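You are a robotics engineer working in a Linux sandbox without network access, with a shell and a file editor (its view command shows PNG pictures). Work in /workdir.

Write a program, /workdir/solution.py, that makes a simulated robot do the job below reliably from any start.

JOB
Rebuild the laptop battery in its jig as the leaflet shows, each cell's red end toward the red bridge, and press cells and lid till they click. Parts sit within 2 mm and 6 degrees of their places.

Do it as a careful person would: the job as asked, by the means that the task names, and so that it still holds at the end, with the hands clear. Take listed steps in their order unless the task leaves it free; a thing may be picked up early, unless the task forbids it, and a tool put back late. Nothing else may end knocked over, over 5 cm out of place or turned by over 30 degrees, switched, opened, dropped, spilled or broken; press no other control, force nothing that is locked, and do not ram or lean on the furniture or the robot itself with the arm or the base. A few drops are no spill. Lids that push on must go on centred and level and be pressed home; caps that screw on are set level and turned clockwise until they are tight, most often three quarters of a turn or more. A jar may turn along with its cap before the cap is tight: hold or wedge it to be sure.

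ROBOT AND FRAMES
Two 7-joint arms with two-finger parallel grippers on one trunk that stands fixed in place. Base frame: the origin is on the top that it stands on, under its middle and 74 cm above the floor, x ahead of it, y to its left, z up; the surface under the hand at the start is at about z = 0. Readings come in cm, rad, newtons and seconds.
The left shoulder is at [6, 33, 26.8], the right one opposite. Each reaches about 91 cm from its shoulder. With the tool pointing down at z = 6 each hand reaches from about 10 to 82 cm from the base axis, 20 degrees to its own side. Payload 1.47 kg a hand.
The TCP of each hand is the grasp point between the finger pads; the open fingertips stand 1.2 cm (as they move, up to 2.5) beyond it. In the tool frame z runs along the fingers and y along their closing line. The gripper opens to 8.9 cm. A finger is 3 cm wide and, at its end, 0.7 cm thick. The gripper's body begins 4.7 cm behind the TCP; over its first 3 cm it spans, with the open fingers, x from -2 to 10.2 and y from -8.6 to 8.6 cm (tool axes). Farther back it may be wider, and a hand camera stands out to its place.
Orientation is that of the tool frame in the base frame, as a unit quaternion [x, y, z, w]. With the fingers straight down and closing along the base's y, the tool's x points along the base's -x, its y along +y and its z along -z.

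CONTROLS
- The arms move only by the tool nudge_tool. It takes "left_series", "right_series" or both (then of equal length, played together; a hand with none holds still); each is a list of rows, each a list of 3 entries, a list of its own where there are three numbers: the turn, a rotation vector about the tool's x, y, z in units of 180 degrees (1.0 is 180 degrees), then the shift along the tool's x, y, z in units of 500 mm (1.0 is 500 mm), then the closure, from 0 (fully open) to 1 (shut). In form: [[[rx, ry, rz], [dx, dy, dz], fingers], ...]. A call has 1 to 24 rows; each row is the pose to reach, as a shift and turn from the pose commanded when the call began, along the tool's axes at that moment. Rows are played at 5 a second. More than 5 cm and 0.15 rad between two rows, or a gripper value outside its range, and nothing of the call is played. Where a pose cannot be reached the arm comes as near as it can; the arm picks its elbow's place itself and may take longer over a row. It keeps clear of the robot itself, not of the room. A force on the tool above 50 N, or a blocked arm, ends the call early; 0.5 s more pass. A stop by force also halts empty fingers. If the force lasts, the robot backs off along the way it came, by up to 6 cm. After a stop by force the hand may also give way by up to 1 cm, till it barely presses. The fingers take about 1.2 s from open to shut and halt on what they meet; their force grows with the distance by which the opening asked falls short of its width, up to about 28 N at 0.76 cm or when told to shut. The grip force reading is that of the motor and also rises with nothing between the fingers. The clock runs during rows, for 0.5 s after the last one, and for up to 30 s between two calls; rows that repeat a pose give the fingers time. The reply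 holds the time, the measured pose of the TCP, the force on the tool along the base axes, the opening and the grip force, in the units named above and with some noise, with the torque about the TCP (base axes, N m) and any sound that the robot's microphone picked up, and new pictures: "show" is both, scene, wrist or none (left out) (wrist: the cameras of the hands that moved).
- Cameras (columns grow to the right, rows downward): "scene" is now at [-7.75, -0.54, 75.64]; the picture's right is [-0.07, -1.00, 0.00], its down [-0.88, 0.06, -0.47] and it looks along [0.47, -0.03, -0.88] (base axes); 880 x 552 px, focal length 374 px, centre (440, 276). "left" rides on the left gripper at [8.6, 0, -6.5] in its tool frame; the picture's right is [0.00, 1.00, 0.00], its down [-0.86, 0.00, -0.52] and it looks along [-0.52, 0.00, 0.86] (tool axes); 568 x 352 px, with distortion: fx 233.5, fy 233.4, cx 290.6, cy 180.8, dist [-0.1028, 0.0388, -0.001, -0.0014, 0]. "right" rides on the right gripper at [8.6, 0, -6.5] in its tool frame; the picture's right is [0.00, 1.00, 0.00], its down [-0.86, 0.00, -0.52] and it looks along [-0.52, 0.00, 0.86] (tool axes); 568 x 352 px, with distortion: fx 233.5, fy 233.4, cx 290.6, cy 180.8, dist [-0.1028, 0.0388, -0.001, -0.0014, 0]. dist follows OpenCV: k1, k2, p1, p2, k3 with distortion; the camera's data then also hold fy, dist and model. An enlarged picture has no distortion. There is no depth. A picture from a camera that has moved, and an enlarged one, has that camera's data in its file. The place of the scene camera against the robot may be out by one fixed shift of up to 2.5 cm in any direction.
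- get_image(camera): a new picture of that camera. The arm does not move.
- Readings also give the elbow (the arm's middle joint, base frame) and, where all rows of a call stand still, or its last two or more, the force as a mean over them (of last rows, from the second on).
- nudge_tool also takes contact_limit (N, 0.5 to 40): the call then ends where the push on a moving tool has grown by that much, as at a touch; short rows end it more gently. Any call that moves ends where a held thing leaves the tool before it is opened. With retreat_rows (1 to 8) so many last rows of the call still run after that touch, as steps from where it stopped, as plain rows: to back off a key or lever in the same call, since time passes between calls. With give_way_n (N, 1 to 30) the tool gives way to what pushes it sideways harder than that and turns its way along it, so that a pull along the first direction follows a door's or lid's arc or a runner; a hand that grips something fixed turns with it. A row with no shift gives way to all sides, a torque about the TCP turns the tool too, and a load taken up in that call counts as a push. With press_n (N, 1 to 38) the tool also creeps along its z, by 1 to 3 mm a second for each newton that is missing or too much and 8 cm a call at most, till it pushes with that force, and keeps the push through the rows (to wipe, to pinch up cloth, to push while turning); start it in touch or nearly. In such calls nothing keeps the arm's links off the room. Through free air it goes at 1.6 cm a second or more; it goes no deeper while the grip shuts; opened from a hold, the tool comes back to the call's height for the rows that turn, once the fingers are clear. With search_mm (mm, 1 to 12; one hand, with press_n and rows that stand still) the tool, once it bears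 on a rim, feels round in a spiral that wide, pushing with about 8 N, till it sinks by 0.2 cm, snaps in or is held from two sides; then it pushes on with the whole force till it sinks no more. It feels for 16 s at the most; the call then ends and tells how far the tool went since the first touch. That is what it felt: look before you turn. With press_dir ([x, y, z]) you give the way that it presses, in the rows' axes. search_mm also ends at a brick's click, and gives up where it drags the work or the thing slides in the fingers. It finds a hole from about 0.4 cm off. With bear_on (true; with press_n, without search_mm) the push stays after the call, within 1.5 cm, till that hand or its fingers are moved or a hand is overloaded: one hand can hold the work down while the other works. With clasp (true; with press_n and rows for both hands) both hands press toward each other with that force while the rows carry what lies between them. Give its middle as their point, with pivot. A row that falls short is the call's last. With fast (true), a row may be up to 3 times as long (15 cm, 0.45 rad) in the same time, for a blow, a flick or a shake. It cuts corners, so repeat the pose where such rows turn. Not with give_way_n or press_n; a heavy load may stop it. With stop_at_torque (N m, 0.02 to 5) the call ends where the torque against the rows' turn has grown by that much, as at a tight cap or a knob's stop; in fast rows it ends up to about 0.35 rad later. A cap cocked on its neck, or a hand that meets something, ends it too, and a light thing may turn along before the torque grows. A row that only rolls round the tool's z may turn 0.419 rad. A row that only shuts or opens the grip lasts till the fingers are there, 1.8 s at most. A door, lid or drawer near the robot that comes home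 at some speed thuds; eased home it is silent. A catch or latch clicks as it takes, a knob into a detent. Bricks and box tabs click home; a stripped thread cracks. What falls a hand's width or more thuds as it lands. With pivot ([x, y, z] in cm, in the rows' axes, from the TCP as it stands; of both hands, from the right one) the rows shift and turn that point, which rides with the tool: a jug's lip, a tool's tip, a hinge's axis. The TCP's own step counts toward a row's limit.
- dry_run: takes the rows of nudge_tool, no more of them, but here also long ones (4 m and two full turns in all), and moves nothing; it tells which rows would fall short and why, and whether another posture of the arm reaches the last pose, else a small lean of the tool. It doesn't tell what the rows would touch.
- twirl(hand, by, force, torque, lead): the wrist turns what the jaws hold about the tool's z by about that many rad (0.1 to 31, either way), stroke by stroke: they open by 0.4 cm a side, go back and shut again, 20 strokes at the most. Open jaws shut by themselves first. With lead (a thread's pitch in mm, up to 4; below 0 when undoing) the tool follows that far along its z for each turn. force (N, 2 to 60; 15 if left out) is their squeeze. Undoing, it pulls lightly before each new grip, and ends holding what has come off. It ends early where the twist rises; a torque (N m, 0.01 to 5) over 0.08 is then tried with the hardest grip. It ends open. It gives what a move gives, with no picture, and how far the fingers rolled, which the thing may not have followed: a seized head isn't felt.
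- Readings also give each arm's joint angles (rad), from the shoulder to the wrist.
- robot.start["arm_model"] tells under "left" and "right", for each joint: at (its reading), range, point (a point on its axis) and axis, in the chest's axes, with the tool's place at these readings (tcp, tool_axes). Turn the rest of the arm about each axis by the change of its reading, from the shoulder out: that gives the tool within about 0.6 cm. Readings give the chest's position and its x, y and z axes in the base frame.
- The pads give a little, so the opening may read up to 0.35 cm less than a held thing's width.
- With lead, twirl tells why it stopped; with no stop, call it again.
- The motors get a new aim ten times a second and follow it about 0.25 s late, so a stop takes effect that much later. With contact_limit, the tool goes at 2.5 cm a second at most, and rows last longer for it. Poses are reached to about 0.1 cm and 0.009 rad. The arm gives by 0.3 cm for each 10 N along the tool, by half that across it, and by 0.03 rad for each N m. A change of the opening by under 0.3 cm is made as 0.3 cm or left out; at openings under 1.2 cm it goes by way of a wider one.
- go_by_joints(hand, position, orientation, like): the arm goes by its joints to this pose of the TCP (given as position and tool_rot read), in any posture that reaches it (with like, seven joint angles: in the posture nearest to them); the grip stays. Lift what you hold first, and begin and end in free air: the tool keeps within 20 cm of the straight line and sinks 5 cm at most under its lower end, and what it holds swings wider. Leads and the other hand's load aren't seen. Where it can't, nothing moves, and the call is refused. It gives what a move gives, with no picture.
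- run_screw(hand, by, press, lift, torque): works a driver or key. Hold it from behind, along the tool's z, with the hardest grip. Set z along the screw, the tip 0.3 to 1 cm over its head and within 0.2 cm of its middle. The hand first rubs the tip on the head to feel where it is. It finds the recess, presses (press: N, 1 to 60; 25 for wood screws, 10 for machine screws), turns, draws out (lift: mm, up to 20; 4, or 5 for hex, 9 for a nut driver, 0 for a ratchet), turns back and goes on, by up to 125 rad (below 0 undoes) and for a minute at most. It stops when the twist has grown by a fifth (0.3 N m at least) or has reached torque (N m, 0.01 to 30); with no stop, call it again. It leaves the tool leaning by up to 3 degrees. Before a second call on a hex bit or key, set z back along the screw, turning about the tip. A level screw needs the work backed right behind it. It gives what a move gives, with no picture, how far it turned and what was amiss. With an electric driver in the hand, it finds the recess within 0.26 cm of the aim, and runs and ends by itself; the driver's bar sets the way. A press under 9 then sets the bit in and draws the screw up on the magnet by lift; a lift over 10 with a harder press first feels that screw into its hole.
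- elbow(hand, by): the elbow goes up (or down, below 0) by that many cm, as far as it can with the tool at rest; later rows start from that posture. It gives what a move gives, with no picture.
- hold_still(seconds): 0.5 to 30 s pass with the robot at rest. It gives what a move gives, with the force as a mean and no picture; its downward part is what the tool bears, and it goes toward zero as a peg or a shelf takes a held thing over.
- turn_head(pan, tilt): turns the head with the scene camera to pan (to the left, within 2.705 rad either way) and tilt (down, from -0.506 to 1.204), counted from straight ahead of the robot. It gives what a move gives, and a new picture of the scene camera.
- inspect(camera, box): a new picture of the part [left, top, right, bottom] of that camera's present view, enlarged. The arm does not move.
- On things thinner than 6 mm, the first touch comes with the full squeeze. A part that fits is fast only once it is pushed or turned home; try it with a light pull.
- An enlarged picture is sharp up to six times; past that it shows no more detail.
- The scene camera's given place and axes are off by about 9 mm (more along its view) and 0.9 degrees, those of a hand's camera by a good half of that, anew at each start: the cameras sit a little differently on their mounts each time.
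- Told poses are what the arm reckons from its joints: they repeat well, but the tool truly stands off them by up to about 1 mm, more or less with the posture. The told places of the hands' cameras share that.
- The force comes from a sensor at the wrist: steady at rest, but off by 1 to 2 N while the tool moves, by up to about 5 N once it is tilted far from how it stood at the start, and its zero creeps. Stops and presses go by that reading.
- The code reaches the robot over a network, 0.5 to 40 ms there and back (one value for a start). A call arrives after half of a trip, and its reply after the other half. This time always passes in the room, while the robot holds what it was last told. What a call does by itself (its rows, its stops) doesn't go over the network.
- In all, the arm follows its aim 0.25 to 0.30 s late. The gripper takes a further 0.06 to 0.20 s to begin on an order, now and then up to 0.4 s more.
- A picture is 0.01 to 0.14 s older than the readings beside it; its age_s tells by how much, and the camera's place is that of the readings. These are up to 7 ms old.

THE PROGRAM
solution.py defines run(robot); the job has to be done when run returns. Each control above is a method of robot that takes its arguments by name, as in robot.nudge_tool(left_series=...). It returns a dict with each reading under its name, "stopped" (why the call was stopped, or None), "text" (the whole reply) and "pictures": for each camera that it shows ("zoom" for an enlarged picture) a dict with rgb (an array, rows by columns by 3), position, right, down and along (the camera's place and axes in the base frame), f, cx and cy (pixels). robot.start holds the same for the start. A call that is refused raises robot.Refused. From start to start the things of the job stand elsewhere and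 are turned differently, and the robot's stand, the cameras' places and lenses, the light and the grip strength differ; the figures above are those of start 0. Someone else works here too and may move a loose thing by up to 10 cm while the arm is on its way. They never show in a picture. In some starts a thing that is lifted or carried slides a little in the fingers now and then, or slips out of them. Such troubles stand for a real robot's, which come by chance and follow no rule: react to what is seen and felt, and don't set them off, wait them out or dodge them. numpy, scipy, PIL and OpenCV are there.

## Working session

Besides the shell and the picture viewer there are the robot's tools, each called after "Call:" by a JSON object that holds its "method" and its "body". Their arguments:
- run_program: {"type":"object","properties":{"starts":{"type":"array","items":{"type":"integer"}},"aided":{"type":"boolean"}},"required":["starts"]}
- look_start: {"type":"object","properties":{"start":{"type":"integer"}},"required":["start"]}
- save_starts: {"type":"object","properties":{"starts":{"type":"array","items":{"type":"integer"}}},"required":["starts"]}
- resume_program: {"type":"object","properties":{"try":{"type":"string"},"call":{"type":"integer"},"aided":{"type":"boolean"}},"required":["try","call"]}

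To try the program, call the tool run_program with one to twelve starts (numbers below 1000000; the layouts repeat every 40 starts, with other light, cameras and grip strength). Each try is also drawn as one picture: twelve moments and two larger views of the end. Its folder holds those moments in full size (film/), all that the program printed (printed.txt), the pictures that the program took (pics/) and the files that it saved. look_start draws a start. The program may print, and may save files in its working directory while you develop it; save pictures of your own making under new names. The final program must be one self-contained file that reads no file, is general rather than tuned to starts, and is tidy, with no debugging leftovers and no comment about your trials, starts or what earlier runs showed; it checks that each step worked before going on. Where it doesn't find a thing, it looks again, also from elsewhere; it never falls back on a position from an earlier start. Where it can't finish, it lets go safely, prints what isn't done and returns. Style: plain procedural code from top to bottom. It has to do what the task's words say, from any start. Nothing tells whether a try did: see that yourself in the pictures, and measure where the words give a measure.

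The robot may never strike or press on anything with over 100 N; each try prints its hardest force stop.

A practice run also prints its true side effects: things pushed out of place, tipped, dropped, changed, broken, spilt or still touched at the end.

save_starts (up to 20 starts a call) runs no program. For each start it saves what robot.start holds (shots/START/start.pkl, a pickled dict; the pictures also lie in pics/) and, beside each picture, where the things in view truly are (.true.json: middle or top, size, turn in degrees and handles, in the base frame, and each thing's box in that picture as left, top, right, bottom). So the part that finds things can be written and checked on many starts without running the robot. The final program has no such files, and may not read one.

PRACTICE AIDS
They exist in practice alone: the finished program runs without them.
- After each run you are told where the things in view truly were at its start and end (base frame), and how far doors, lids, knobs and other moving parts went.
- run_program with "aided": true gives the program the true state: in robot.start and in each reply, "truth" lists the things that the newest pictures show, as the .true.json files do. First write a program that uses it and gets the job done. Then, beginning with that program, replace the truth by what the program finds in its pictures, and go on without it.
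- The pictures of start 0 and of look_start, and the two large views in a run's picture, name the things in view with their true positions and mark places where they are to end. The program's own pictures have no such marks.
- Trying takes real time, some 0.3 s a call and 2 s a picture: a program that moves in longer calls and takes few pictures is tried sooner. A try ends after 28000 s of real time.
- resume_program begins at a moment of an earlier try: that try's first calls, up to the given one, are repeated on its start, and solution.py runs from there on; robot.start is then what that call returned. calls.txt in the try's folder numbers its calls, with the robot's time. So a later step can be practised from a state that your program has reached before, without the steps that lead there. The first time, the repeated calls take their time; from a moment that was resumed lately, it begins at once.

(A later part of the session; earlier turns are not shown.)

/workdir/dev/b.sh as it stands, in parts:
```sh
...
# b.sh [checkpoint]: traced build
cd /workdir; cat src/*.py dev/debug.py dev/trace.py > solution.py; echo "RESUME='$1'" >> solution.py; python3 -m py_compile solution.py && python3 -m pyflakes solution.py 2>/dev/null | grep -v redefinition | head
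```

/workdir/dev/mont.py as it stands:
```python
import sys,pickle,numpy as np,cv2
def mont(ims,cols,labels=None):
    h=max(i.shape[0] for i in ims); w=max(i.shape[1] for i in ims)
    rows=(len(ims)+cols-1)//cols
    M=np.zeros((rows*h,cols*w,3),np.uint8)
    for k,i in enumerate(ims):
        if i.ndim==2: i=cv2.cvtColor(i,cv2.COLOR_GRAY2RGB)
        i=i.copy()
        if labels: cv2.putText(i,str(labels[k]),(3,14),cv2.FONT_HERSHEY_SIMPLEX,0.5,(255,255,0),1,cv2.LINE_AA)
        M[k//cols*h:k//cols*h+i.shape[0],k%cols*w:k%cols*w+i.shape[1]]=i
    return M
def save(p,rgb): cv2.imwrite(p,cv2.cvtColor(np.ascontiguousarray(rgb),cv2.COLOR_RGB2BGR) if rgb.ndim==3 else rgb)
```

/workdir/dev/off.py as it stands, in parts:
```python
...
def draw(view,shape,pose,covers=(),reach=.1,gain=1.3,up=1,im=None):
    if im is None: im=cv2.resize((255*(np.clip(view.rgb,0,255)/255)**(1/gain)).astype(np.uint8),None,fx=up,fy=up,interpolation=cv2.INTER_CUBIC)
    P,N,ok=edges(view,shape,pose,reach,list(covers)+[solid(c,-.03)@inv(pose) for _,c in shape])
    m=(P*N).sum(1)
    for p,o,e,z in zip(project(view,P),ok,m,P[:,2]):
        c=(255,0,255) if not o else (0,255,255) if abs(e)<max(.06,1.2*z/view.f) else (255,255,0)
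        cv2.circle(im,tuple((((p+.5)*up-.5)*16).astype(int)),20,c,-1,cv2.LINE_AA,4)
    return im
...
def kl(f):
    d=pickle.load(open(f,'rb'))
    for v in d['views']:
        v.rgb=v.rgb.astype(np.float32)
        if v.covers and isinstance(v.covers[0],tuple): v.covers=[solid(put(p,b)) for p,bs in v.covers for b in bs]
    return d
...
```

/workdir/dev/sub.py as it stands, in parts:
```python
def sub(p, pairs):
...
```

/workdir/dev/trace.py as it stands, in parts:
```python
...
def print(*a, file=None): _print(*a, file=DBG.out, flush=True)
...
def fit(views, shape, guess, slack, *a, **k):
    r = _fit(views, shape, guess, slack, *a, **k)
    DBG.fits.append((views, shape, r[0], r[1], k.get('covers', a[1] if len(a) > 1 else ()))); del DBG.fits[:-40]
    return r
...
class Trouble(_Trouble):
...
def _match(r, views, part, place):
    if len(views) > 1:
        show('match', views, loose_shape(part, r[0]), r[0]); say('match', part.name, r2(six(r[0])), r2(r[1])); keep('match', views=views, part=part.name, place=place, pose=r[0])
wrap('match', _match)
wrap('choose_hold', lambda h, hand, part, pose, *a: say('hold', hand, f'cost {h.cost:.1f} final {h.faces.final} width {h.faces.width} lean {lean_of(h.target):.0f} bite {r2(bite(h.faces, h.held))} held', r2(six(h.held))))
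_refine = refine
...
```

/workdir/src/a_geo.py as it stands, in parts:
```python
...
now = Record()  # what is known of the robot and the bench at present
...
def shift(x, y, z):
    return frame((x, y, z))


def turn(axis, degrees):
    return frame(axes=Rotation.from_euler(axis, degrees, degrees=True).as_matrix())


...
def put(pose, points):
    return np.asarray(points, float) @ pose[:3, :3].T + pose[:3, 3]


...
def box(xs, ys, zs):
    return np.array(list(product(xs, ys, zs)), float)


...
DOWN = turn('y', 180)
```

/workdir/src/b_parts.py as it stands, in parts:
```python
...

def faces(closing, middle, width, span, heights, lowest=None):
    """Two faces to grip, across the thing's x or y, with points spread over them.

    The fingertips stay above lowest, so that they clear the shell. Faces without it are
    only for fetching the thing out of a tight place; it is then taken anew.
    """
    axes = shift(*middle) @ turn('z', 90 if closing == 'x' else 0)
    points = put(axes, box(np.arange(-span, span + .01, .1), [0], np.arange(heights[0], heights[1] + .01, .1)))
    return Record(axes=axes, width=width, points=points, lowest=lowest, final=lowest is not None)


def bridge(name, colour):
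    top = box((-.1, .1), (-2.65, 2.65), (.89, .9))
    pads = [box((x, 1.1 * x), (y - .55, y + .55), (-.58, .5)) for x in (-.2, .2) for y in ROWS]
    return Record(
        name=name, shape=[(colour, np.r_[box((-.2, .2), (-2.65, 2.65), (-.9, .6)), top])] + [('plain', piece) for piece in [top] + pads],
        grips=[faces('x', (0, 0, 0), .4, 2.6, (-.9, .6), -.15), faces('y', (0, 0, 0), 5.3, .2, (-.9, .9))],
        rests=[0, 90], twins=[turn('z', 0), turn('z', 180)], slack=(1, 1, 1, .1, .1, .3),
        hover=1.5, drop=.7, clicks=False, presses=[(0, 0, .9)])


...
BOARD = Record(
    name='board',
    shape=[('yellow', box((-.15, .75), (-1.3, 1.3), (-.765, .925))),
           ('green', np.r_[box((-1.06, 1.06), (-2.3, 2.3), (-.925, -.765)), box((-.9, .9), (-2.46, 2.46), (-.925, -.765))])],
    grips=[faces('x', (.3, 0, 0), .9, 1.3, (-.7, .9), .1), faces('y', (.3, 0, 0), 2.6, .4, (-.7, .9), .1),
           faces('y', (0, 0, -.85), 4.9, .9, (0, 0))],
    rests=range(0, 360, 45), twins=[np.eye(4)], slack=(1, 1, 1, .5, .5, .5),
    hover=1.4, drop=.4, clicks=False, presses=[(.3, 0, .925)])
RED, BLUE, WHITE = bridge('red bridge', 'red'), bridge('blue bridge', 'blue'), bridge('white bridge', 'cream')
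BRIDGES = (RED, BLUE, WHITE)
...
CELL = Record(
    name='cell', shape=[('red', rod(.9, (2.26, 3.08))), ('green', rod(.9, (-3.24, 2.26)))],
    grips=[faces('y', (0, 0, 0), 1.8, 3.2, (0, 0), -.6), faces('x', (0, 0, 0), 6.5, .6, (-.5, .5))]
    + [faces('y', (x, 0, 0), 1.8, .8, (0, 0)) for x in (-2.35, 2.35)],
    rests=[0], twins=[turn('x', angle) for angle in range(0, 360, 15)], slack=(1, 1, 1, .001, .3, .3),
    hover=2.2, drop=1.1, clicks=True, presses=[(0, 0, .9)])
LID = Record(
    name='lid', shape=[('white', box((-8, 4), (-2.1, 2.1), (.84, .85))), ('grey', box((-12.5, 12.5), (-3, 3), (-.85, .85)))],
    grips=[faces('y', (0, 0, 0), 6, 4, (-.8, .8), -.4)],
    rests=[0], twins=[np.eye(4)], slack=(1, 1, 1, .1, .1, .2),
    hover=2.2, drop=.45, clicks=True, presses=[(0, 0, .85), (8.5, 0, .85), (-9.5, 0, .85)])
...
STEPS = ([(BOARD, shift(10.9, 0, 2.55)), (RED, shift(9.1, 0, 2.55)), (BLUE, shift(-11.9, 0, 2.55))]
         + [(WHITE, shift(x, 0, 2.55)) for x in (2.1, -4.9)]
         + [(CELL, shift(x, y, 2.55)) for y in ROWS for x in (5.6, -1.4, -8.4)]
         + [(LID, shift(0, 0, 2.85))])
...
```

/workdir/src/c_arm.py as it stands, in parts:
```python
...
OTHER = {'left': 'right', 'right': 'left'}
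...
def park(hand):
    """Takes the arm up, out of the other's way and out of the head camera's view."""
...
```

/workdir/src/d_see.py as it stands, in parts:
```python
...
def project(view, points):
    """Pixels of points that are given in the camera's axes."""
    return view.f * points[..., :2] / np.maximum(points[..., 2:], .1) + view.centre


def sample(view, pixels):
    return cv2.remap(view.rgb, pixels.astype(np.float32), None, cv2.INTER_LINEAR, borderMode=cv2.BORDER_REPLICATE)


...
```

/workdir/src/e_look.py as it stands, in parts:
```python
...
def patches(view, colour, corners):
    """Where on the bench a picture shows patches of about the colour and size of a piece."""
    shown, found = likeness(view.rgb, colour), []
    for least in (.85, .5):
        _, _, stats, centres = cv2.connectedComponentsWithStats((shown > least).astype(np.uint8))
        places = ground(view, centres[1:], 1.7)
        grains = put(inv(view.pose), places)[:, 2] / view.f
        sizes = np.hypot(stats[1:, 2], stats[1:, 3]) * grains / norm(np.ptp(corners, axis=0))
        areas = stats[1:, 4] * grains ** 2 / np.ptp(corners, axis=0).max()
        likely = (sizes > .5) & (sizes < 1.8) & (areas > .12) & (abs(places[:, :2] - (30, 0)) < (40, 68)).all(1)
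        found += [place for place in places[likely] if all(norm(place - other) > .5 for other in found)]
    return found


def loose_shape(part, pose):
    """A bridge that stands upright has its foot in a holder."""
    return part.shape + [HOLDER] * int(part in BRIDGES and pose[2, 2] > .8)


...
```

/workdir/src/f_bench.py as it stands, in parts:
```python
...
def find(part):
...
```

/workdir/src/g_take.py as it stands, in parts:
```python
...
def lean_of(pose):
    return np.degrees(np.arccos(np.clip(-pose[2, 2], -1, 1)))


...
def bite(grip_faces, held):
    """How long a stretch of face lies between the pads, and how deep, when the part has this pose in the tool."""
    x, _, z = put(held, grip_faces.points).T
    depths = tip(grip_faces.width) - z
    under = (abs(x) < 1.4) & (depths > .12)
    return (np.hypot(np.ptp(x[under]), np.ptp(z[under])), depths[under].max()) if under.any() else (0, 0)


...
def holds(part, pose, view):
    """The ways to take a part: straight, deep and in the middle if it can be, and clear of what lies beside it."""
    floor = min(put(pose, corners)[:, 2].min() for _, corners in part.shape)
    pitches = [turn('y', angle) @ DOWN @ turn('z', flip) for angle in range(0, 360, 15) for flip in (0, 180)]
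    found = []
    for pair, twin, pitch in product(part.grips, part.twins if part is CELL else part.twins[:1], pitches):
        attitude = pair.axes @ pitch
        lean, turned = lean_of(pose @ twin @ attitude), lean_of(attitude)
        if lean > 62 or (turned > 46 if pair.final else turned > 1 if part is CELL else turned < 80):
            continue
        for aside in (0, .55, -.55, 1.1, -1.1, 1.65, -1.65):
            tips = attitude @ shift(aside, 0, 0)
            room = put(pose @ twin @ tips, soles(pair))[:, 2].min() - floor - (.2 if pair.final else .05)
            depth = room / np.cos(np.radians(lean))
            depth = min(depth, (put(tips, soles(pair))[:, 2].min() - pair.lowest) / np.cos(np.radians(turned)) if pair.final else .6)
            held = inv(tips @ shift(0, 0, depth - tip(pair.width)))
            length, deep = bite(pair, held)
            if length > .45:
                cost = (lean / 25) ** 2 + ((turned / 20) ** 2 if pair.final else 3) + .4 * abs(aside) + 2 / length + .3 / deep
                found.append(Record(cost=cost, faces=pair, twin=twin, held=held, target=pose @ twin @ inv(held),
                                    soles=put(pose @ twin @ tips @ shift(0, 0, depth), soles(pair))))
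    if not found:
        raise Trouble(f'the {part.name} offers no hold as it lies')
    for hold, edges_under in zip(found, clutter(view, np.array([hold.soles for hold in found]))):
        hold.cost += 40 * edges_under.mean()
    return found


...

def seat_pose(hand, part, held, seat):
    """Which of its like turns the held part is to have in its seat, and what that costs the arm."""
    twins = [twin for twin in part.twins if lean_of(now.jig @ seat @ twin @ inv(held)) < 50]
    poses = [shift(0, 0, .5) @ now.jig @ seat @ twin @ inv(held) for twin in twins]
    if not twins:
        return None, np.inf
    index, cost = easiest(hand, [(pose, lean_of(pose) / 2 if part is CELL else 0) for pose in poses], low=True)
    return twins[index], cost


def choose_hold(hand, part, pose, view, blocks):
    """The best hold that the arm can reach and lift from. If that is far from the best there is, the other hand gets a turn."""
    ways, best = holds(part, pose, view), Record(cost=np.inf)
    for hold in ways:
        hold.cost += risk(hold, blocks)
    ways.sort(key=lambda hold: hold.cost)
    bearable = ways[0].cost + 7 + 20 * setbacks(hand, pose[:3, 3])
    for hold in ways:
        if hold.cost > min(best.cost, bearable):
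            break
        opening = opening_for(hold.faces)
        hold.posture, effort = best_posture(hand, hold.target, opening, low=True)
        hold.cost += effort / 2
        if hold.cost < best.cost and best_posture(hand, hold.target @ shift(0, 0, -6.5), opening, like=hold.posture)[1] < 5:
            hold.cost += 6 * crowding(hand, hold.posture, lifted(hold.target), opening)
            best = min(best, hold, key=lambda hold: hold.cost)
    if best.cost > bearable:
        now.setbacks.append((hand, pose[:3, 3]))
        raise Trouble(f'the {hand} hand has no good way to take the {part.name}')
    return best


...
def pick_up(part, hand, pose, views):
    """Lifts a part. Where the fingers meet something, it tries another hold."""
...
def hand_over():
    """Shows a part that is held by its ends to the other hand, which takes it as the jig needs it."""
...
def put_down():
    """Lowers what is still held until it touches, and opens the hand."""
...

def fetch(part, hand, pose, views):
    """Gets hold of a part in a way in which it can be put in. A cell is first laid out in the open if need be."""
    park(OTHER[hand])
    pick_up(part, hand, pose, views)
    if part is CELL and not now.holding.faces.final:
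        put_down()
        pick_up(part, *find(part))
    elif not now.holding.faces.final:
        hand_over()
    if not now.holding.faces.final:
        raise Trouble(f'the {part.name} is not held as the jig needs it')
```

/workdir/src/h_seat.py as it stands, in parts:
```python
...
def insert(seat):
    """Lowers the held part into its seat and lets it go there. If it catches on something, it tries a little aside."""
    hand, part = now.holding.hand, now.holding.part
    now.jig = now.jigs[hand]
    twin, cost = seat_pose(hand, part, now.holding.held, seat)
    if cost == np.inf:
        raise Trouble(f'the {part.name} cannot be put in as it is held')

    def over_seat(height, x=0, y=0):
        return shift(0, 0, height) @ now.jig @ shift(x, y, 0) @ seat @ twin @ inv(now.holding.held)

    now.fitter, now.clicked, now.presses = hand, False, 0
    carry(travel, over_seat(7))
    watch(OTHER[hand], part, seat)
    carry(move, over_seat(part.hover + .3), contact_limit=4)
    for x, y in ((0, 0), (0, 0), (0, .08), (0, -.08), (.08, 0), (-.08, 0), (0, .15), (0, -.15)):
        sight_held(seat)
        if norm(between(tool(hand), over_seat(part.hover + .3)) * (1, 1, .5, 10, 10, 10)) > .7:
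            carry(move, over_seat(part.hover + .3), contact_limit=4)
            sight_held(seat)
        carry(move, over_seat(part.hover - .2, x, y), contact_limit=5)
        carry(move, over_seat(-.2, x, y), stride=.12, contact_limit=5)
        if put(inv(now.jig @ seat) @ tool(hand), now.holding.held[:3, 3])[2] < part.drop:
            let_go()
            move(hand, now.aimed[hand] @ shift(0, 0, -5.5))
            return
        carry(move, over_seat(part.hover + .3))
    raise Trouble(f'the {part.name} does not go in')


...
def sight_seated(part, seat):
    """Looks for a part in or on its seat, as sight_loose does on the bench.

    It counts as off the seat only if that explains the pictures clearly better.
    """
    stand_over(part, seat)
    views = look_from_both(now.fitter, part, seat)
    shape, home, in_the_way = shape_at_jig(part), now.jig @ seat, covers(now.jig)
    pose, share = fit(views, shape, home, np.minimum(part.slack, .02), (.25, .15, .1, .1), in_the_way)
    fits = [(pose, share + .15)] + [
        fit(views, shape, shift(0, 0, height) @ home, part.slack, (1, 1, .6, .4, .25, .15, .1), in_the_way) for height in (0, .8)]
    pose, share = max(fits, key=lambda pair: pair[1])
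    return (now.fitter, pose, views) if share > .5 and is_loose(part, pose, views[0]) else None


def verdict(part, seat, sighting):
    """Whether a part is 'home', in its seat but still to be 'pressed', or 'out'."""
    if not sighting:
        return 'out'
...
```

View /workdir/view/a.png

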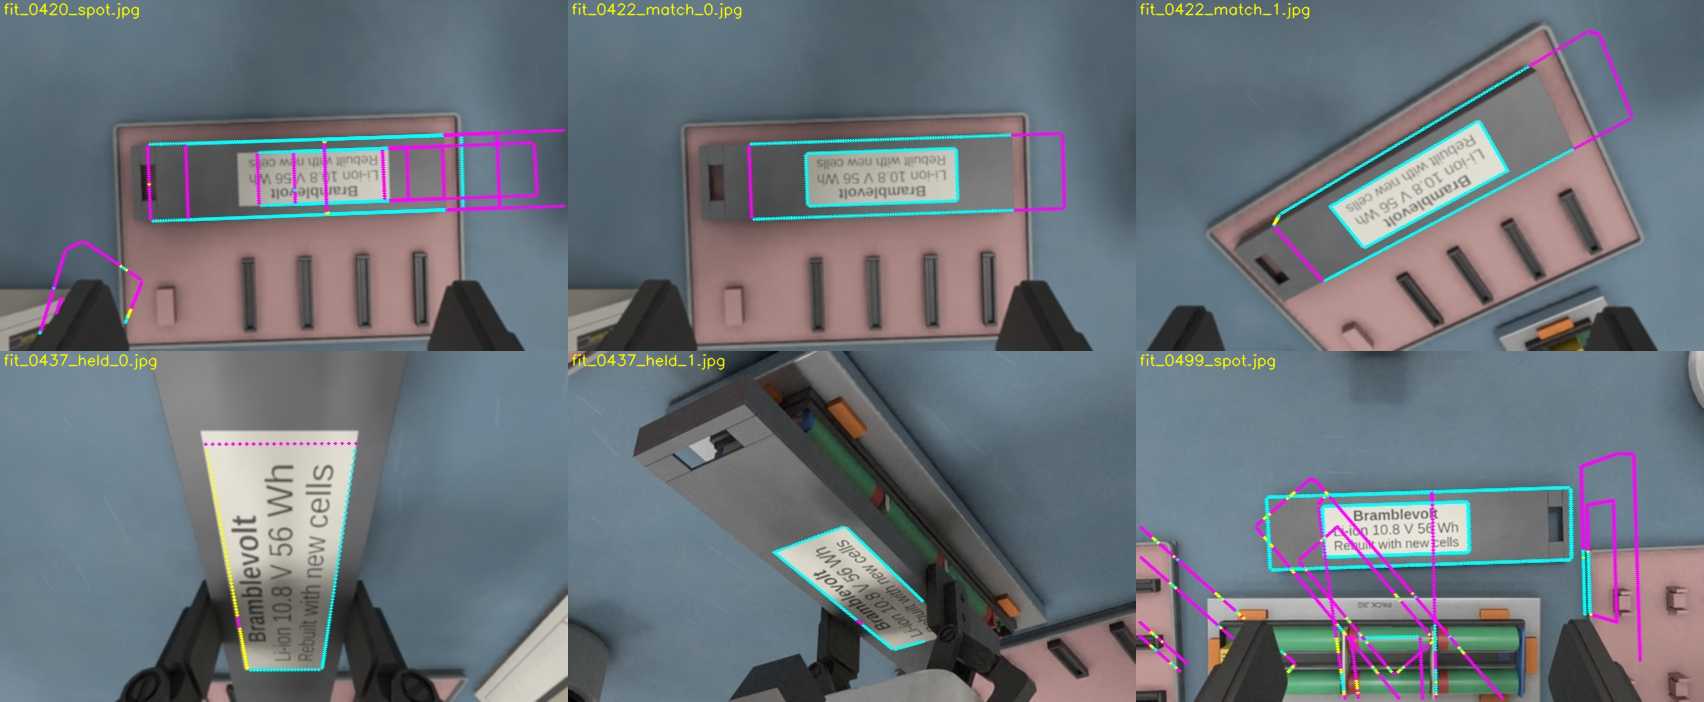

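```bash
cd /workdir; grep -roh "passed its limit at [0-9]* N\|hardest at [0-9]* N" runs/*/calls.log runs/*/printed.txt runs/*/calls.txt 2>/dev/null | sort | uniq -c; for p in board lid cell "red bridge" "blue bridge" "white bridge"; do echo -n "$p: "; grep -h "match $p" runs/01[78]*/trace.txt | awk '{print $NF}' | sort -n | awk '{a[NR]=$1} END{for(i=1;i<=8;i++) printf "%s ",a[i]; print "... med",a[int(NR/2)],"n",NR}'; done; grep -h -E "spot lid" runs/01[78]*/trace.txt | cut -d' ' -f5- | tr '\n' ' '; echo; grep -h "snap" runs/01[78]*/trace.txt | wc -l;  cat dev/t15.py
```

```text
    313 hardest at 50 N
      2 passed its limit at 50 N
board: 0.75 0.77 0.79 0.81 0.82 0.85 0.85 0.85 ... med 0.88 n 22
lid: 0.61 0.67 0.67 0.81 0.89 0.92 0.94 0.98 ... med 0.98 n 19
cell: 0.74 0.74 0.75 0.75 0.77 0.77 0.83 0.86 ... med 0.97 n 138
red bridge: 0.76 0.8 0.82 0.86 0.88 0.89 0.9 0.91 ... med 0.94 n 27
blue bridge: 0.9 0.91 0.91 0.92 0.92 0.93 0.93 0.93 ... med 0.93 n 17
white bridge: 0.69 0.77 0.79 0.8 0.81 0.81 0.81 0.83 ... med 0.87 n 35
[1.0, 0.36, 0.19, 0.16, 0.11, 0.08] [1.0, 0.63, 0.48, 0.16, 0.14, 0.05, 0.0] [1.0, 0.38, 0.18, 0.14, 0.1, 0.1, 0.06] [1.0, 0.63, 0.46, 0.33, 0.25, 0.16] [1.0, 0.47, 0.37, 0.32, 0.14, 0.05, 0.0] [1.0, 0.63, 0.42, 0.26, 0.11] [1.0, 0.62, 0.13, 0.06, 0.05, 0.0] [0.12, 0.07] [0.22, 0.17, 0.08] [0.52, 0.34, 0.33, 0.18, 0.12] [0.86, 0.52, 0.3, 0.27, 0.24, 0.11, 0.07, 0.07, 0.06, 0.04, 0.0] [1.0, 0.66, 0.63, 0.41, 0.28, 0.17, 0.11, 0.1, 0.09, 0.0] [0.63, 0.27, 0.15, 0.0] [1.0, 0.74, 0.27, 0.21, 0.11, 0.1] [0.98, 0.29, 0.28, 0.26, 0.09] [1.0, 0.22, 0.13, 0.07] [0.63, 0.26, 0.14, 0.12, 0.1, 0.08, 0.02, 0.0] [0.96, 0.55, 0.28, 0.0] [0.9, 0.55, 0.38, 0.37, 0.3, 0.24, 0.19] [1.0, 0.63, 0.24, 0.18, 0.03, 0.0] [1.0, 0.39, 0.23, 0.21, 0.21, 0.0] [0.63, 0.36, 0.18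, 0.08] [1.0, 0.27, 0.16, 0.15, 0.09] [1.0, 1.0, 0.49, 0.11, 0.06, 0.0] [0.61, 0.59, 0.28, 0.2] 
115
exec(open('/workdir/dev/off.py').read())
only=sys.argv[1] if len(sys.argv)>1 else ''
if len(sys.argv)>2: exec(sys.argv[2])
ims=[]
for name in PARTS:
  if only not in name: continue
  part=PARTS[name]
  for f in sorted(glob.glob('runs/016_start*/keep_*_data.pkl')):
    d=kl(f)
    if d['part']!=name: continue
    t=d['truth']; c=np.array(t['centre']); V=d['views']; t0=time.time()
    r=[x for x in spot(V[0],part) if norm(x[0][:2,3]-c[:2])<5 and x[1]>.3]
    if not r: print(f[9:27],name,'NONE'); continue
    p,s,place=min(r,key=lambda x:norm(x[0][:2,3]-c[:2])-5*x[1])
    out=f'{f[14:16]:2} {name[:5]:5} z{c[2]:.1f} {s:.2f}'
    p,_=match(V[:2],part,place); p=refine(part,p,V)
    e=six(p); yaw=(e[3]-t['yaw']+90)%180-90
    tilt=(e[4],) if part is CELL else e[4:]
    sh=[fit([v],loose_shape(part,p),p,[.03]*3+[.005]*3,[.15])[1] for v in V]
    print(out+' | '+' '.join(f'{x:5.2f}' for x in e[:3]-c)+f' {yaw:4.1f} '+' '.join(f'{x:4.0f}' for x in tilt)+' '+','.join(f'{100*x:.0f}' for x in sh),f'{time.time()-t0:.1f}s',flush=True)
    ims+=[crop(v,p,part,shape=loose_shape(part,p)) for v in V]
save('view/a.png',mont(ims[:15],3))
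```

```bash
cd /workdir; grep -E "match lid" runs/01[78]*/trace.txt | awk '$NF<0.85' | cut -c6-120; for s in 53 55; do sed -n '/STEP 11/,/grasp gap/p' runs/018_start$s/trace.txt | cut -c1-150; done; cat > dev/t25.py <<'E'
exec(open('/workdir/dev/off.py').read())
ims=[];names=[]
for f in sorted(glob.glob('runs/01[78]_*/keep_*_match.pkl')):
    d=kl(f)
    if d['part']!='lid': continue
    p=d['pose']; V=d['views']; s=fit(V,LID.shape,p,[.03]*3+[.005]*3,[.15])[1]
    lv=[]
    for v in V:
        g=lambda pts: np.median(sample(v,project(v,put(inv(v.pose)@p,pts))[None])[0],0)[1]
        lv+=[int(g(box(np.linspace(-7.5,3.5,12),(-1.9,1.9),[.85]))),int(g(box(np.linspace(5,8,5),(-1.9,0,1.9),[.85])))]
    print(f[5:-10],round(s,2),lv)
    if s<.85: ims+=[draw(v,LID.shape,p) for v in V]; names+=[f[5:-10]]*2
save('view/a.png',mont(ims,3,names))
E
python3 dev/t25.py
```

```text
018_start55/trace.txt:#508 t=763 match lid [ 31.78 -36.65   1.36 179.95   0.11   0.12] 0.67
018_start60/trace.txt:#422 t=634 match lid [  32.24  -31.01    1.41 -177.97   -0.     -0.04] 0.67
018_start60/trace.txt:#501 t=739 match lid [20.19  3.54  0.79 91.49 -0.54 -0.17] 0.81
018_start72/trace.txt:#402 t=597 match lid [ 34.17 -26.77   1.32   0.09  -0.02   0.28] 0.61
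#540 t=830 STEP 11 lid
#545 t=839 spot lid [0.98, 0.29, 0.28, 0.26, 0.09]
#547 t=841 match lid [ 30.82 -41.75   1.46   0.14  -0.05  -0.73] 0.98
#547 t=841 hold right cost 3.2 final True width 6 lean 1 bite [2.88 1.2 ] held [ -0.    -0.     1.68   0.     0.   180.  ]
#550 t=844 refine [ 0.    0.02  0.    0.36 -0.15 -0.01] [0.93, 0.99]
#553 t=850 reach False [-0.03 -0.01 -1.29 -0.03  0.14 -0.22]
#554 t=851 hold right cost 6.4 final True width 6 lean 15 bite [2.97 1.17] held [  1.65   0.     1.66   0.    15.   180.  ]
#557 t=854 TROUBLE the lid is not where it was seen
#557 t=854 refine [-0.01 -0.02 -0.01 -0.2  -0.03  0.03] [0.74, 0.12]
fit_part: the lid is not where it was seen
#561 t=857 check jig [ 25.78 -10.11  -0.03 -89.91  -0.09  -0.01]
#564 t=861 spot lid [1.0, 0.22, 0.13, 0.07]
#566 t=863 match lid [ 30.9  -38.7    1.41  -0.04   0.03  -1.09] 0.92
#566 t=863 hold right cost 4.0 final True width 6 lean 1 bite [2.88 1.2 ] held [ -1.1    0.     1.68   0.     0.   180.  ]
#569 t=866 refine [ 0.    0.02  0.01  0.31 -0.08 -0.06] [0.9, 0.98]
#571 t=872 reach True [-0.03 -0.01 -0.06  0.14 -0.28 -0.32]
#572 t=874 grasp gap 6.01
#501 t=754 STEP 11 lid
#506 t=761 spot lid [0.63, 0.26, 0.14, 0.12, 0.1, 0.08, 0.02, 0.0]
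#508 t=763 match lid [ 31.78 -36.65   1.36 179.95   0.11   0.12] 0.67
#508 t=763 hold right cost 3.2 final True width 6 lean 0 bite [2.88 1.2 ] held [  0.     0.     1.68 180.     0.   180.  ]
#511 t=768 refine [-0.    0.02  0.03  0.09 -0.21  0.1 ] [0.68, 0.73]
#514 t=774 reach False [ 0.02  0.03 -1.37 -0.01 -0.11  0.28]
#515 t=774 hold right cost 6.2 final True width 6 lean 15 bite [2.97 1.17] held [  1.65   0.     1.66 180.   -15.   180.  ]
#518 t=777 TROUBLE the lid is not where it was seen
#518 t=777 refine [ 0.   -0.01 -0.03 -0.03  0.14 -0.08] [0.47, 0.02]
fit_part: the lid is not where it was seen
#522 t=781 check jig [ 30.79  -5.14   0.02 -90.08  -0.02   0.01]
#525 t=784 spot lid [0.96, 0.55, 0.28, 0.0]
#527 t=785 spot lid [0.9, 0.55, 0.38, 0.37, 0.3, 0.24, 0.19]
#529 t=787 match lid [ 36.8  -33.06   1.36  -0.23  -0.05   0.24] 0.89
#529 t=787 hold right cost 3.5 final True width 6 lean 0 bite [2.88 1.2 ] held [ -0.    -0.     1.68   0.     0.   180.  ]
#532 t=791 refine [-0.   -0.01 -0.01 -0.04  0.02  0.05] [0.86, 0.77]
#534 t=797 reach True [-0.01  0.02 -0.02 -0.14  0.08 -0.07]
#535 t=799 grasp gap 6.0
017_start0/keep_0435 0.99 [155, 47, 175, 79]
017_start2/keep_0425 1.0 [200, 61, 214, 82]
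017_start22/keep_0454 0.98 [164, 50, 152, 69]
017_start27/keep_0443 0.98 [174, 54, 182, 73]
017_start39/keep_0410 0.99 [159, 43, 203, 78]
018_start13/keep_0538 1.0 [157, 49, 163, 78]
018_start44/keep_0500 1.0 [174, 53, 187, 71]
018_start45/keep_0508 0.94 [198, 100, 189, 75]
018_start48/keep_0523 0.99 [193, 60, 221, 86]
018_start50/keep_0601 0.99 [212, 91, 173, 82]
018_start53/keep_0547 0.98 [190, 83, 148, 66]
018_start53/keep_0566 0.94 [208, 93, 160, 71]
018_start55/keep_0508 0.68 [195, 94, 218, 101]
018_start55/keep_0529 0.89 [226, 96, 181, 56]
018_start58/keep_0409 1.0 [195, 61, 216, 83]
018_start59/keep_0448 0.98 [157, 46, 184, 70]
018_start60/keep_0422 0.67 [168, 96, 210, 101]
018_start60/keep_0501 0.81 [218, 94, 192, 69]
018_start72/keep_0402 0.61 [178, 68, 210, 85]
```

View /workdir/view/a.png

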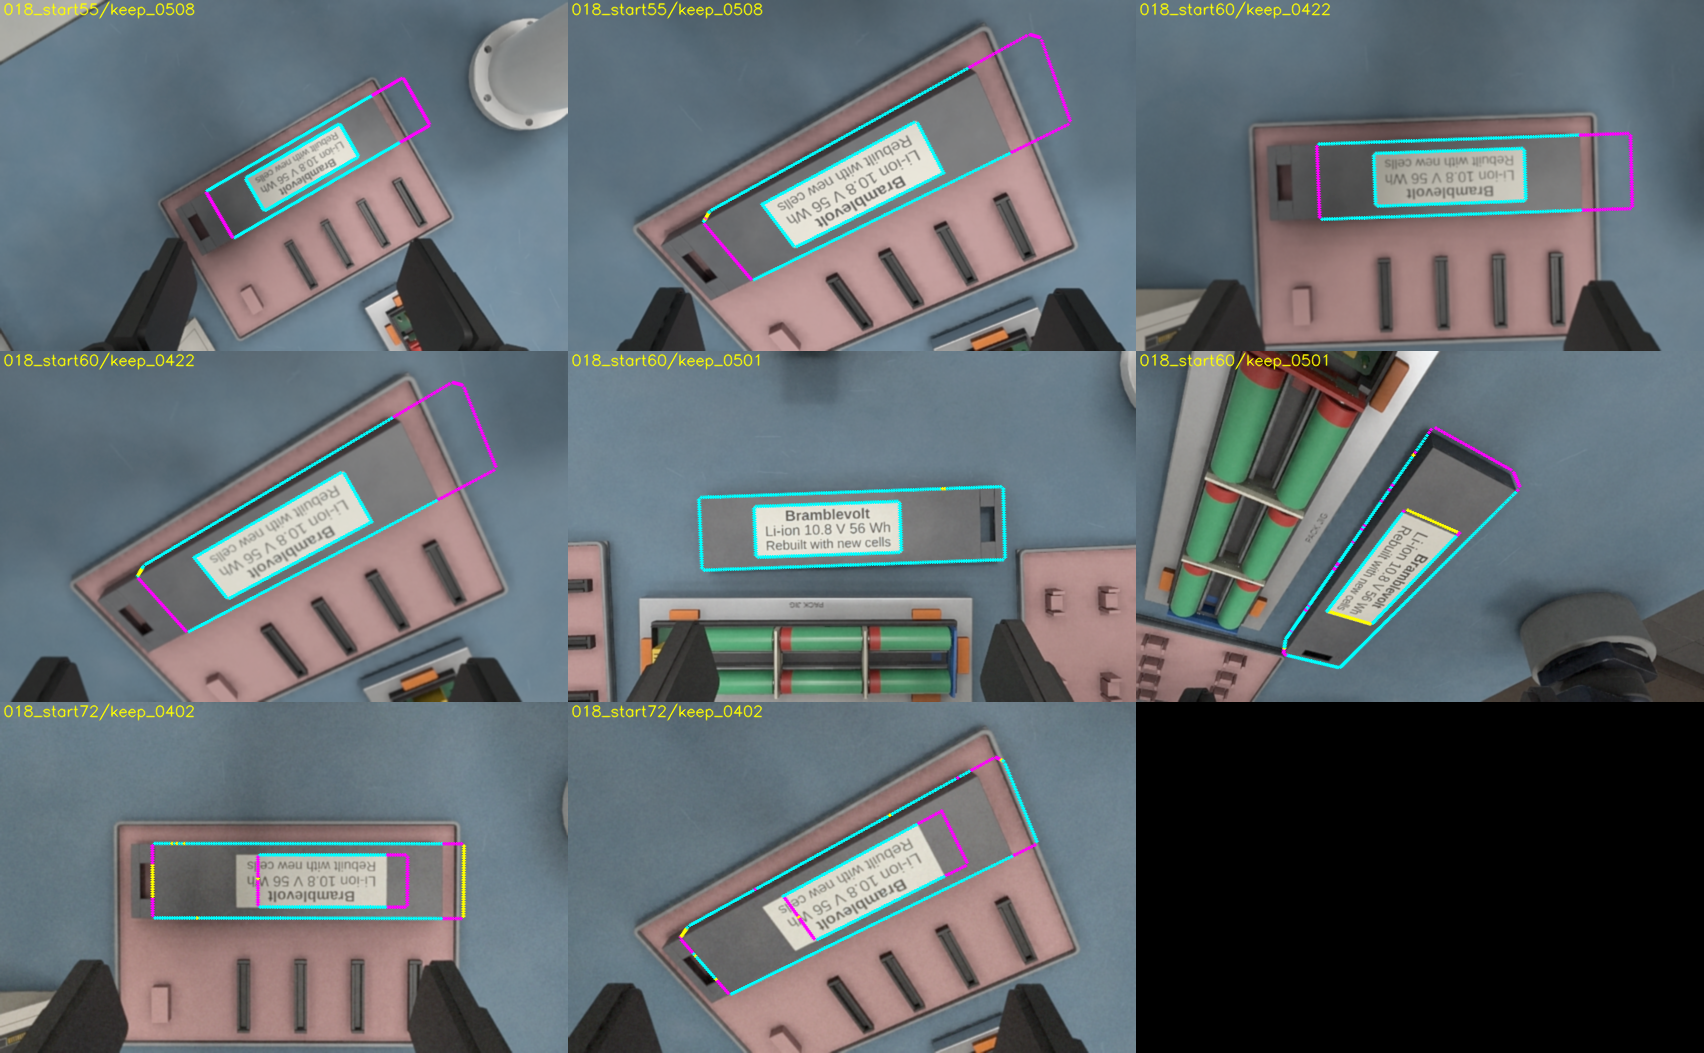

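```bash
cd /workdir; cat > /tmp/e2.py <<'E'
import sys; sys.path.insert(0,'/workdir/dev')
from sub import sub
sub('src/b_parts.py',[(('def faces(','def bridge('),'''def faces(use, closing, middle, width, span, heights, lowest=None):
    """Two faces to grip, across the thing's x, y or z, with points spread over them.

    use: 'fit' puts the thing in, with the fingertips above lowest so that they clear the shell;
    'pass' leaves the other hand room to take it; 'free' only gets it out of a tight place.
    """
    axes = shift(*middle) @ {'x': turn('z', 90), 'y': np.eye(4), 'z': turn('x', 90)}[closing]
    points = put(axes, box(np.arange(-span, span + .01, .1), [0], np.arange(heights[0], heights[1] + .01, .1)))
    return Record(use=use, axes=axes, width=width, points=points, lowest=lowest)


'''),
('''        grips=[faces('x', (0, 0, 0), .4, 2.6, (-.9, .6), -.15), faces('y', (0, 0, 0), 5.3, .2, (-.9, .9))],
''','''        grips=[faces('fit', 'x', (0, 0, 0), .4, 2.6, (-.9, .6), -.15), faces('pass', 'y', (0, 0, 0), 5.3, .2, (-.9, .9)),
               faces('free', 'z', (0, 0, 0), 1.8, .1, (-2.6, 2.6)), faces('free', 'x', (0, 0, 0), .4, 2.6, (-.9, .6))],
'''),
('''    grips=[faces('x', (.3, 0, 0), .9, 1.3, (-.7, .9), .1), faces('y', (.3, 0, 0), 2.6, .4, (-.7, .9), .1),
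           faces('y', (0, 0, -.85), 4.9, .9, (0, 0))],
''','''    grips=[faces('fit', 'x', (.3, 0, 0), .9, 1.3, (-.7, .9), .1), faces('fit', 'y', (.3, 0, 0), 2.6, .4, (-.7, .9), .1),
           faces('pass', 'y', (0, 0, -.85), 4.9, .9, (0, 0)), faces('free', 'x', (0, 0, -.85), 2.1, 2.3, (0, 0)),
           faces('free', 'z', (.3, 0, 0), 1.85, .4, (-1.3, 1.3))],
'''),
('''    grips=[faces('y', (0, 0, 0), 1.8, 3.2, (0, 0), -.6), faces('x', (0, 0, 0), 6.5, .6, (-.5, .5))]
    + [faces('y', (x, 0, 0), 1.8, .8, (0, 0)) for x in (-2.35, 2.35)],
''','''    grips=[faces('fit', 'y', (0, 0, 0), 1.8, 3.2, (0, 0), -.6), faces('free', 'x', (0, 0, 0), 6.5, .6, (-.5, .5))]
    + [faces('free', 'y', (x, 0, 0), 1.8, .8, (0, 0)) for x in (-2.35, 2.35)],
'''),
("grips=[faces('y', (0, 0, 0), 6, 4","grips=[faces('fit', 'y', (0, 0, 0), 6, 4")])
sub('src/e_look.py',[('for least in (.85, .5):','for least in (.85, .68, .5):'),
('''    pose, share = max(fits, key=lambda pair: pair[1])
    if part in BRIDGES and abs''','''    pose, share = max(fits, key=lambda pair: pair[1])
    if share < .8 and len(views) > 1:
        middle = shift(*part.shape[0][1].mean(0))
        guesses = [pose @ middle @ shift(x, 0, 0) @ turn('z', flip) @ inv(middle) for x in (0, -1.6, 1.6) for flip in (0, 180)]
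        fits += [fit(views, loose_shape(part, guess), guess, part.slack, reaches) for guess in guesses]
        pose, share = max(fits, key=lambda pair: pair[1])
    if part in BRIDGES and abs''')])
sub('src/g_take.py',[('''        if lean > 62 or (turned > 46 if pair.final else turned > 1 if part is CELL else turned < 80):
''','''        fits = pair.use == 'fit'
        if lean > 62 or not {'fit': turned < 46, 'pass': turned > 80, 'free': turned < 1 or part is not CELL}[pair.use]:
'''),
('(.2 if pair.final else .05)','(.2 if fits else .05)'),('if pair.final else .6)','if fits else .6)'),
('''                cost = (lean / 25) ** 2 + ((turned / 20) ** 2 if pair.final else 3) + .4 * abs(aside) + 2 / length + .3 / deep
''','''                detour = {'fit': (turned / 20) ** 2, 'pass': 3, 'free': 3 if part is CELL else 9}[pair.use]
                cost = (lean / 25) ** 2 + detour + .4 * abs(aside) + 2 / length + .3 / deep
'''),
('''def seat_pose(hand, part, held, seat):
    """Which of its like turns the held part is to have in its seat, and what that costs the arm."""
''','''def seat_pose(hand, part, held):
    """Which of its like turns the held part is to have in its seat, and what that costs the arm."""
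    _, seat = STEPS[len(now.done)]
'''),
('''            best = min(best, hold, key=lambda hold: hold.cost)
''','''            if hold.cost < best.cost and (hold.faces.use != 'fit' or seat_pose(hand, part, hold.held)[1] < np.inf):
                best = hold
'''),
(('def fetch(',None),'''def fetch(part, hand, pose, views):
    """Gets hold of a part in a way in which it can be put in. If need be it is first laid out in the open, or passed on."""
    park(OTHER[hand])
    pick_up(part, hand, pose, views)
    if now.holding.faces.use == 'free':
        put_down()
        pick_up(part, *find(part))
    if now.holding.faces.use == 'pass':
        hand_over()
    if now.holding.faces.use != 'fit':
        raise Trouble(f'the {part.name} is not held as the jig needs it')


''')])
sub('src/h_seat.py',[('seat_pose(hand, part, now.holding.held, seat)','seat_pose(hand, part, now.holding.held)')])
sub('dev/trace.py',[('final {h.faces.final}','{h.faces.use}')])
E
python3 /tmp/e2.py; grep -n final src/*.py; cat > dev/t26.py <<'E'
exec(open('/workdir/dev/off.py').read())
view=Record(rgb=np.full((50,50,3),(60,90,120),np.float32),pose=shift(30,0,90)@DOWN,f=30,centre=np.array([25,25]),covers=[])
for part,rests,tilts in ((RED,(0,30,45,60,75,90,120,150,180),(0,5,10,16,25,40)),(BOARD,range(0,360,20),(0,10,20,30)),(CELL,[0],(0,10,20,30,45,90))):
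    print(part.name,tilts)
    for rest in rests:
        out=[]
        for t in tilts:
            p=shift(30,0,1)@turn('y' if part is CELL else 'x',t)@turn('y',rest)
            try: H=holds(part,p,view); h=min(H,key=lambda h:h.cost); b=bite(h.faces,h.held); out.append(f'{h.faces.use:4}{h.faces.width:4.1f} c{h.cost:4.1f} l{lean_of(h.target):2.0f} {b[0]:.1f}/{b[1]:.1f}')
            except Trouble: out.append('-'*26)
        print(f'{rest:3}',' | '.join(out))
E
python3 dev/t26.py
```

```text
src/g_take.py:165:    finally:
red bridge (0, 5, 10, 16, 25, 40)
  0 fit  0.4 c 1.1 l 0 2.8/0.7 | fit  0.4 c 1.2 l 5 2.8/0.7 | fit  0.4 c 1.3 l10 2.8/0.7 | fit  0.4 c 1.5 l16 2.8/0.7 | fit  0.4 c 2.0 l10 2.3/0.7 | fit  0.4 c 2.8 l25 2.3/0.7
 30 fit  0.4 c 2.7 l30 2.7/0.6 | fit  0.4 c 2.6 l30 2.7/0.7 | fit  0.4 c 2.7 l31 2.8/0.7 | fit  0.4 c 2.9 l34 2.8/0.7 | fit  0.4 c 3.3 l30 2.3/0.7 | fit  0.4 c 3.9 l36 2.3/0.7
 45 pass 5.3 c 8.8 l45 1.2/0.7 | fit  0.4 c 5.5 l45 2.7/0.3 | fit  0.4 c 5.0 l44 2.3/0.7 | fit  0.4 c 4.8 l43 2.3/0.7 | fit  0.4 c 4.8 l43 2.3/0.7 | fit  0.4 c 5.3 l46 2.3/0.7
 60 pass 5.3 c 7.0 l30 1.7/0.3 | pass 5.3 c 7.3 l30 1.1/0.4 | pass 5.3 c 7.8 l31 1.1/0.3 | fit  0.4 c 7.4 l58 2.3/0.7 | fit  0.4 c 7.0 l57 2.3/0.7 | fit  0.4 c 7.1 l58 2.3/0.7
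 75 pass 5.3 c 5.7 l15 1.7/0.3 | pass 5.3 c 6.3 l16 1.7/0.2 | pass 5.3 c 7.1 l18 1.1/0.2 | pass 5.3 c 9.0 l22 0.6/0.2 | free 1.8 c10.3 l14 2.7/1.5 | free 1.8 c10.1 l12 2.7/2.1
 90 pass 5.3 c 4.9 l 0 1.8/0.4 | pass 5.3 c 5.4 l 5 1.8/0.2 | pass 5.3 c 6.6 l10 1.8/0.1 | free 1.8 c10.0 l 1 2.9/1.1 | free 1.8 c10.0 l 5 2.7/1.5 | free 1.8 c 9.9 l 5 2.7/2.1
120 pass 5.3 c 4.3 l 0 2.0/1.1 | pass 5.3 c 4.4 l 5 1.9/1.0 | pass 5.3 c 4.7 l10 1.7/0.9 | pass 5.3 c 5.3 l16 1.4/0.7 | pass 5.3 c 6.6 l25 1.0/0.5 | free 1.8 c10.7 l23 2.7/2.1
150 pass 5.3 c 4.4 l 0 1.7/1.5 | pass 5.3 c 4.4 l 5 1.7/1.5 | pass 5.3 c 4.5 l10 1.7/1.4 | pass 5.3 c 4.9 l16 1.5/1.3 | pass 5.3 c 5.9 l25 1.3/1.1 | pass 5.3 c 8.7 l40 0.8/0.6
180 pass 5.3 c 4.7 l 0 1.4/1.5 | pass 5.3 c 4.7 l 5 1.4/1.5 | pass 5.3 c 4.8 l10 1.4/1.5 | pass 5.3 c 5.2 l16 1.3/1.4 | pass 5.3 c 6.1 l25 1.1/1.2 | pass 5.3 c 9.1 l40 0.6/0.7
board (0, 10, 20, 30)
  0 fit  0.9 c 1.1 l 0 2.7/0.8 | fit  0.9 c 1.3 l10 2.7/0.8 | fit  0.9 c 1.8 l20 2.7/0.8 | fit  0.9 c 2.3 l15 2.2/0.7
 20 fit  0.9 c 1.8 l20 2.7/0.8 | fit  0.9 c 1.9 l22 2.7/0.8 | fit  0.9 c 2.4 l28 2.7/0.8 | fit  0.9 c 2.8 l24 2.2/0.7
 40 fit  0.9 c 3.7 l40 2.7/0.8 | fit  0.9 c 3.8 l41 2.7/0.8 | fit  0.9 c 4.2 l44 2.7/0.8 | fit  0.9 c 4.4 l40 2.2/0.7
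 60 pass 4.9 c 6.6 l30 1.2/1.3 | fit  2.6 c 6.8 l46 0.9/0.4 | fit  0.9 c 7.1 l57 2.2/0.7 | fit  0.9 c 7.1 l57 2.2/0.7
 80 pass 4.9 c 4.9 l10 1.3/1.5 | pass 4.9 c 5.2 l14 1.2/1.4 | pass 4.9 c 6.3 l22 1.0/1.2 | pass 4.9 c 7.8 l31 0.8/1.0
100 pass 4.9 c 4.8 l 5 1.3/1.5 | pass 4.9 c 4.9 l11 1.3/1.5 | pass 4.9 c 5.7 l21 1.1/1.2 | pass 4.9 c 7.3 l30 0.8/0.9
120 pass 4.9 c 4.6 l 0 1.4/1.4 | pass 4.9 c 4.8 l10 1.4/1.4 | pass 4.9 c 5.3 l20 1.4/1.4 | pass 4.9 c 7.3 l30 0.8/0.9
140 pass 4.9 c 4.6 l10 1.8/1.1 | pass 4.9 c 4.7 l14 1.8/1.1 | pass 4.9 c 5.2 l22 1.8/1.1 | pass 4.9 c 6.8 l30 1.0/0.9
160 pass 4.9 c 4.5 l 5 1.8/0.8 | pass 4.9 c 4.7 l11 1.8/0.8 | pass 4.9 c 5.1 l21 1.8/0.8 | pass 4.9 c 6.2 l30 1.7/0.6
180 pass 4.9 c 4.6 l 0 1.8/0.6 | pass 4.9 c 4.8 l10 1.8/0.6 | pass 4.9 c 5.3 l20 1.8/0.6 | pass 4.9 c 6.5 l30 1.8/0.3
200 pass 4.9 c 4.5 l 5 1.8/0.8 | pass 4.9 c 4.7 l11 1.8/0.8 | pass 4.9 c 5.1 l21 1.8/0.8 | pass 4.9 c 7.2 l30 1.2/0.5
220 pass 4.9 c 4.6 l10 1.8/1.1 | pass 4.9 c 4.7 l14 1.8/1.1 | pass 4.9 c 5.6 l21 1.2/1.0 | pass 4.9 c 8.6 l30 0.6/0.6
240 pass 4.9 c 4.6 l 0 1.4/1.4 | pass 4.9 c 4.8 l10 1.4/1.4 | pass 4.9 c 5.6 l20 1.2/1.2 | pass 4.9 c 7.3 l30 0.8/0.9
260 pass 4.9 c 4.8 l 5 1.3/1.5 | pass 4.9 c 4.9 l11 1.3/1.5 | pass 4.9 c 5.7 l21 1.1/1.2 | pass 4.9 c 7.3 l30 0.8/0.9
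280 pass 4.9 c 4.9 l10 1.3/1.5 | pass 4.9 c 5.2 l14 1.2/1.4 | pass 4.9 c 6.3 l22 1.0/1.2 | pass 4.9 c 7.8 l31 0.8/1.0
300 fit  2.6 c 6.5 l45 1.0/0.6 | fit  2.6 c 6.7 l46 1.0/0.6 | fit  2.6 c 7.1 l48 1.0/0.6 | fit  0.9 c 7.1 l57 2.2/0.7
320 fit  0.9 c 3.7 l40 2.7/0.8 | fit  0.9 c 3.8 l41 2.7/0.8 | fit  0.9 c 4.2 l44 2.7/0.8 | fit  0.9 c 4.4 l40 2.2/0.7
340 fit  0.9 c 1.8 l20 2.7/0.8 | fit  0.9 c 1.9 l22 2.7/0.8 | fit  0.9 c 2.4 l28 2.7/0.8 | fit  0.9 c 2.8 l24 2.2/0.7
cell (0, 10, 20, 30, 45, 90)
  0 fit  1.8 c 1.2 l 0 2.7/0.6 | fit  1.8 c 1.4 l10 2.7/0.6 | fit  1.8 c 1.9 l20 2.7/0.6 | fit  1.8 c 2.7 l30 2.7/0.6 | fit  1.8 c 3.8 l30 1.6/0.6 | fit  1.8 c11.0 l60 0.8/0.6
```

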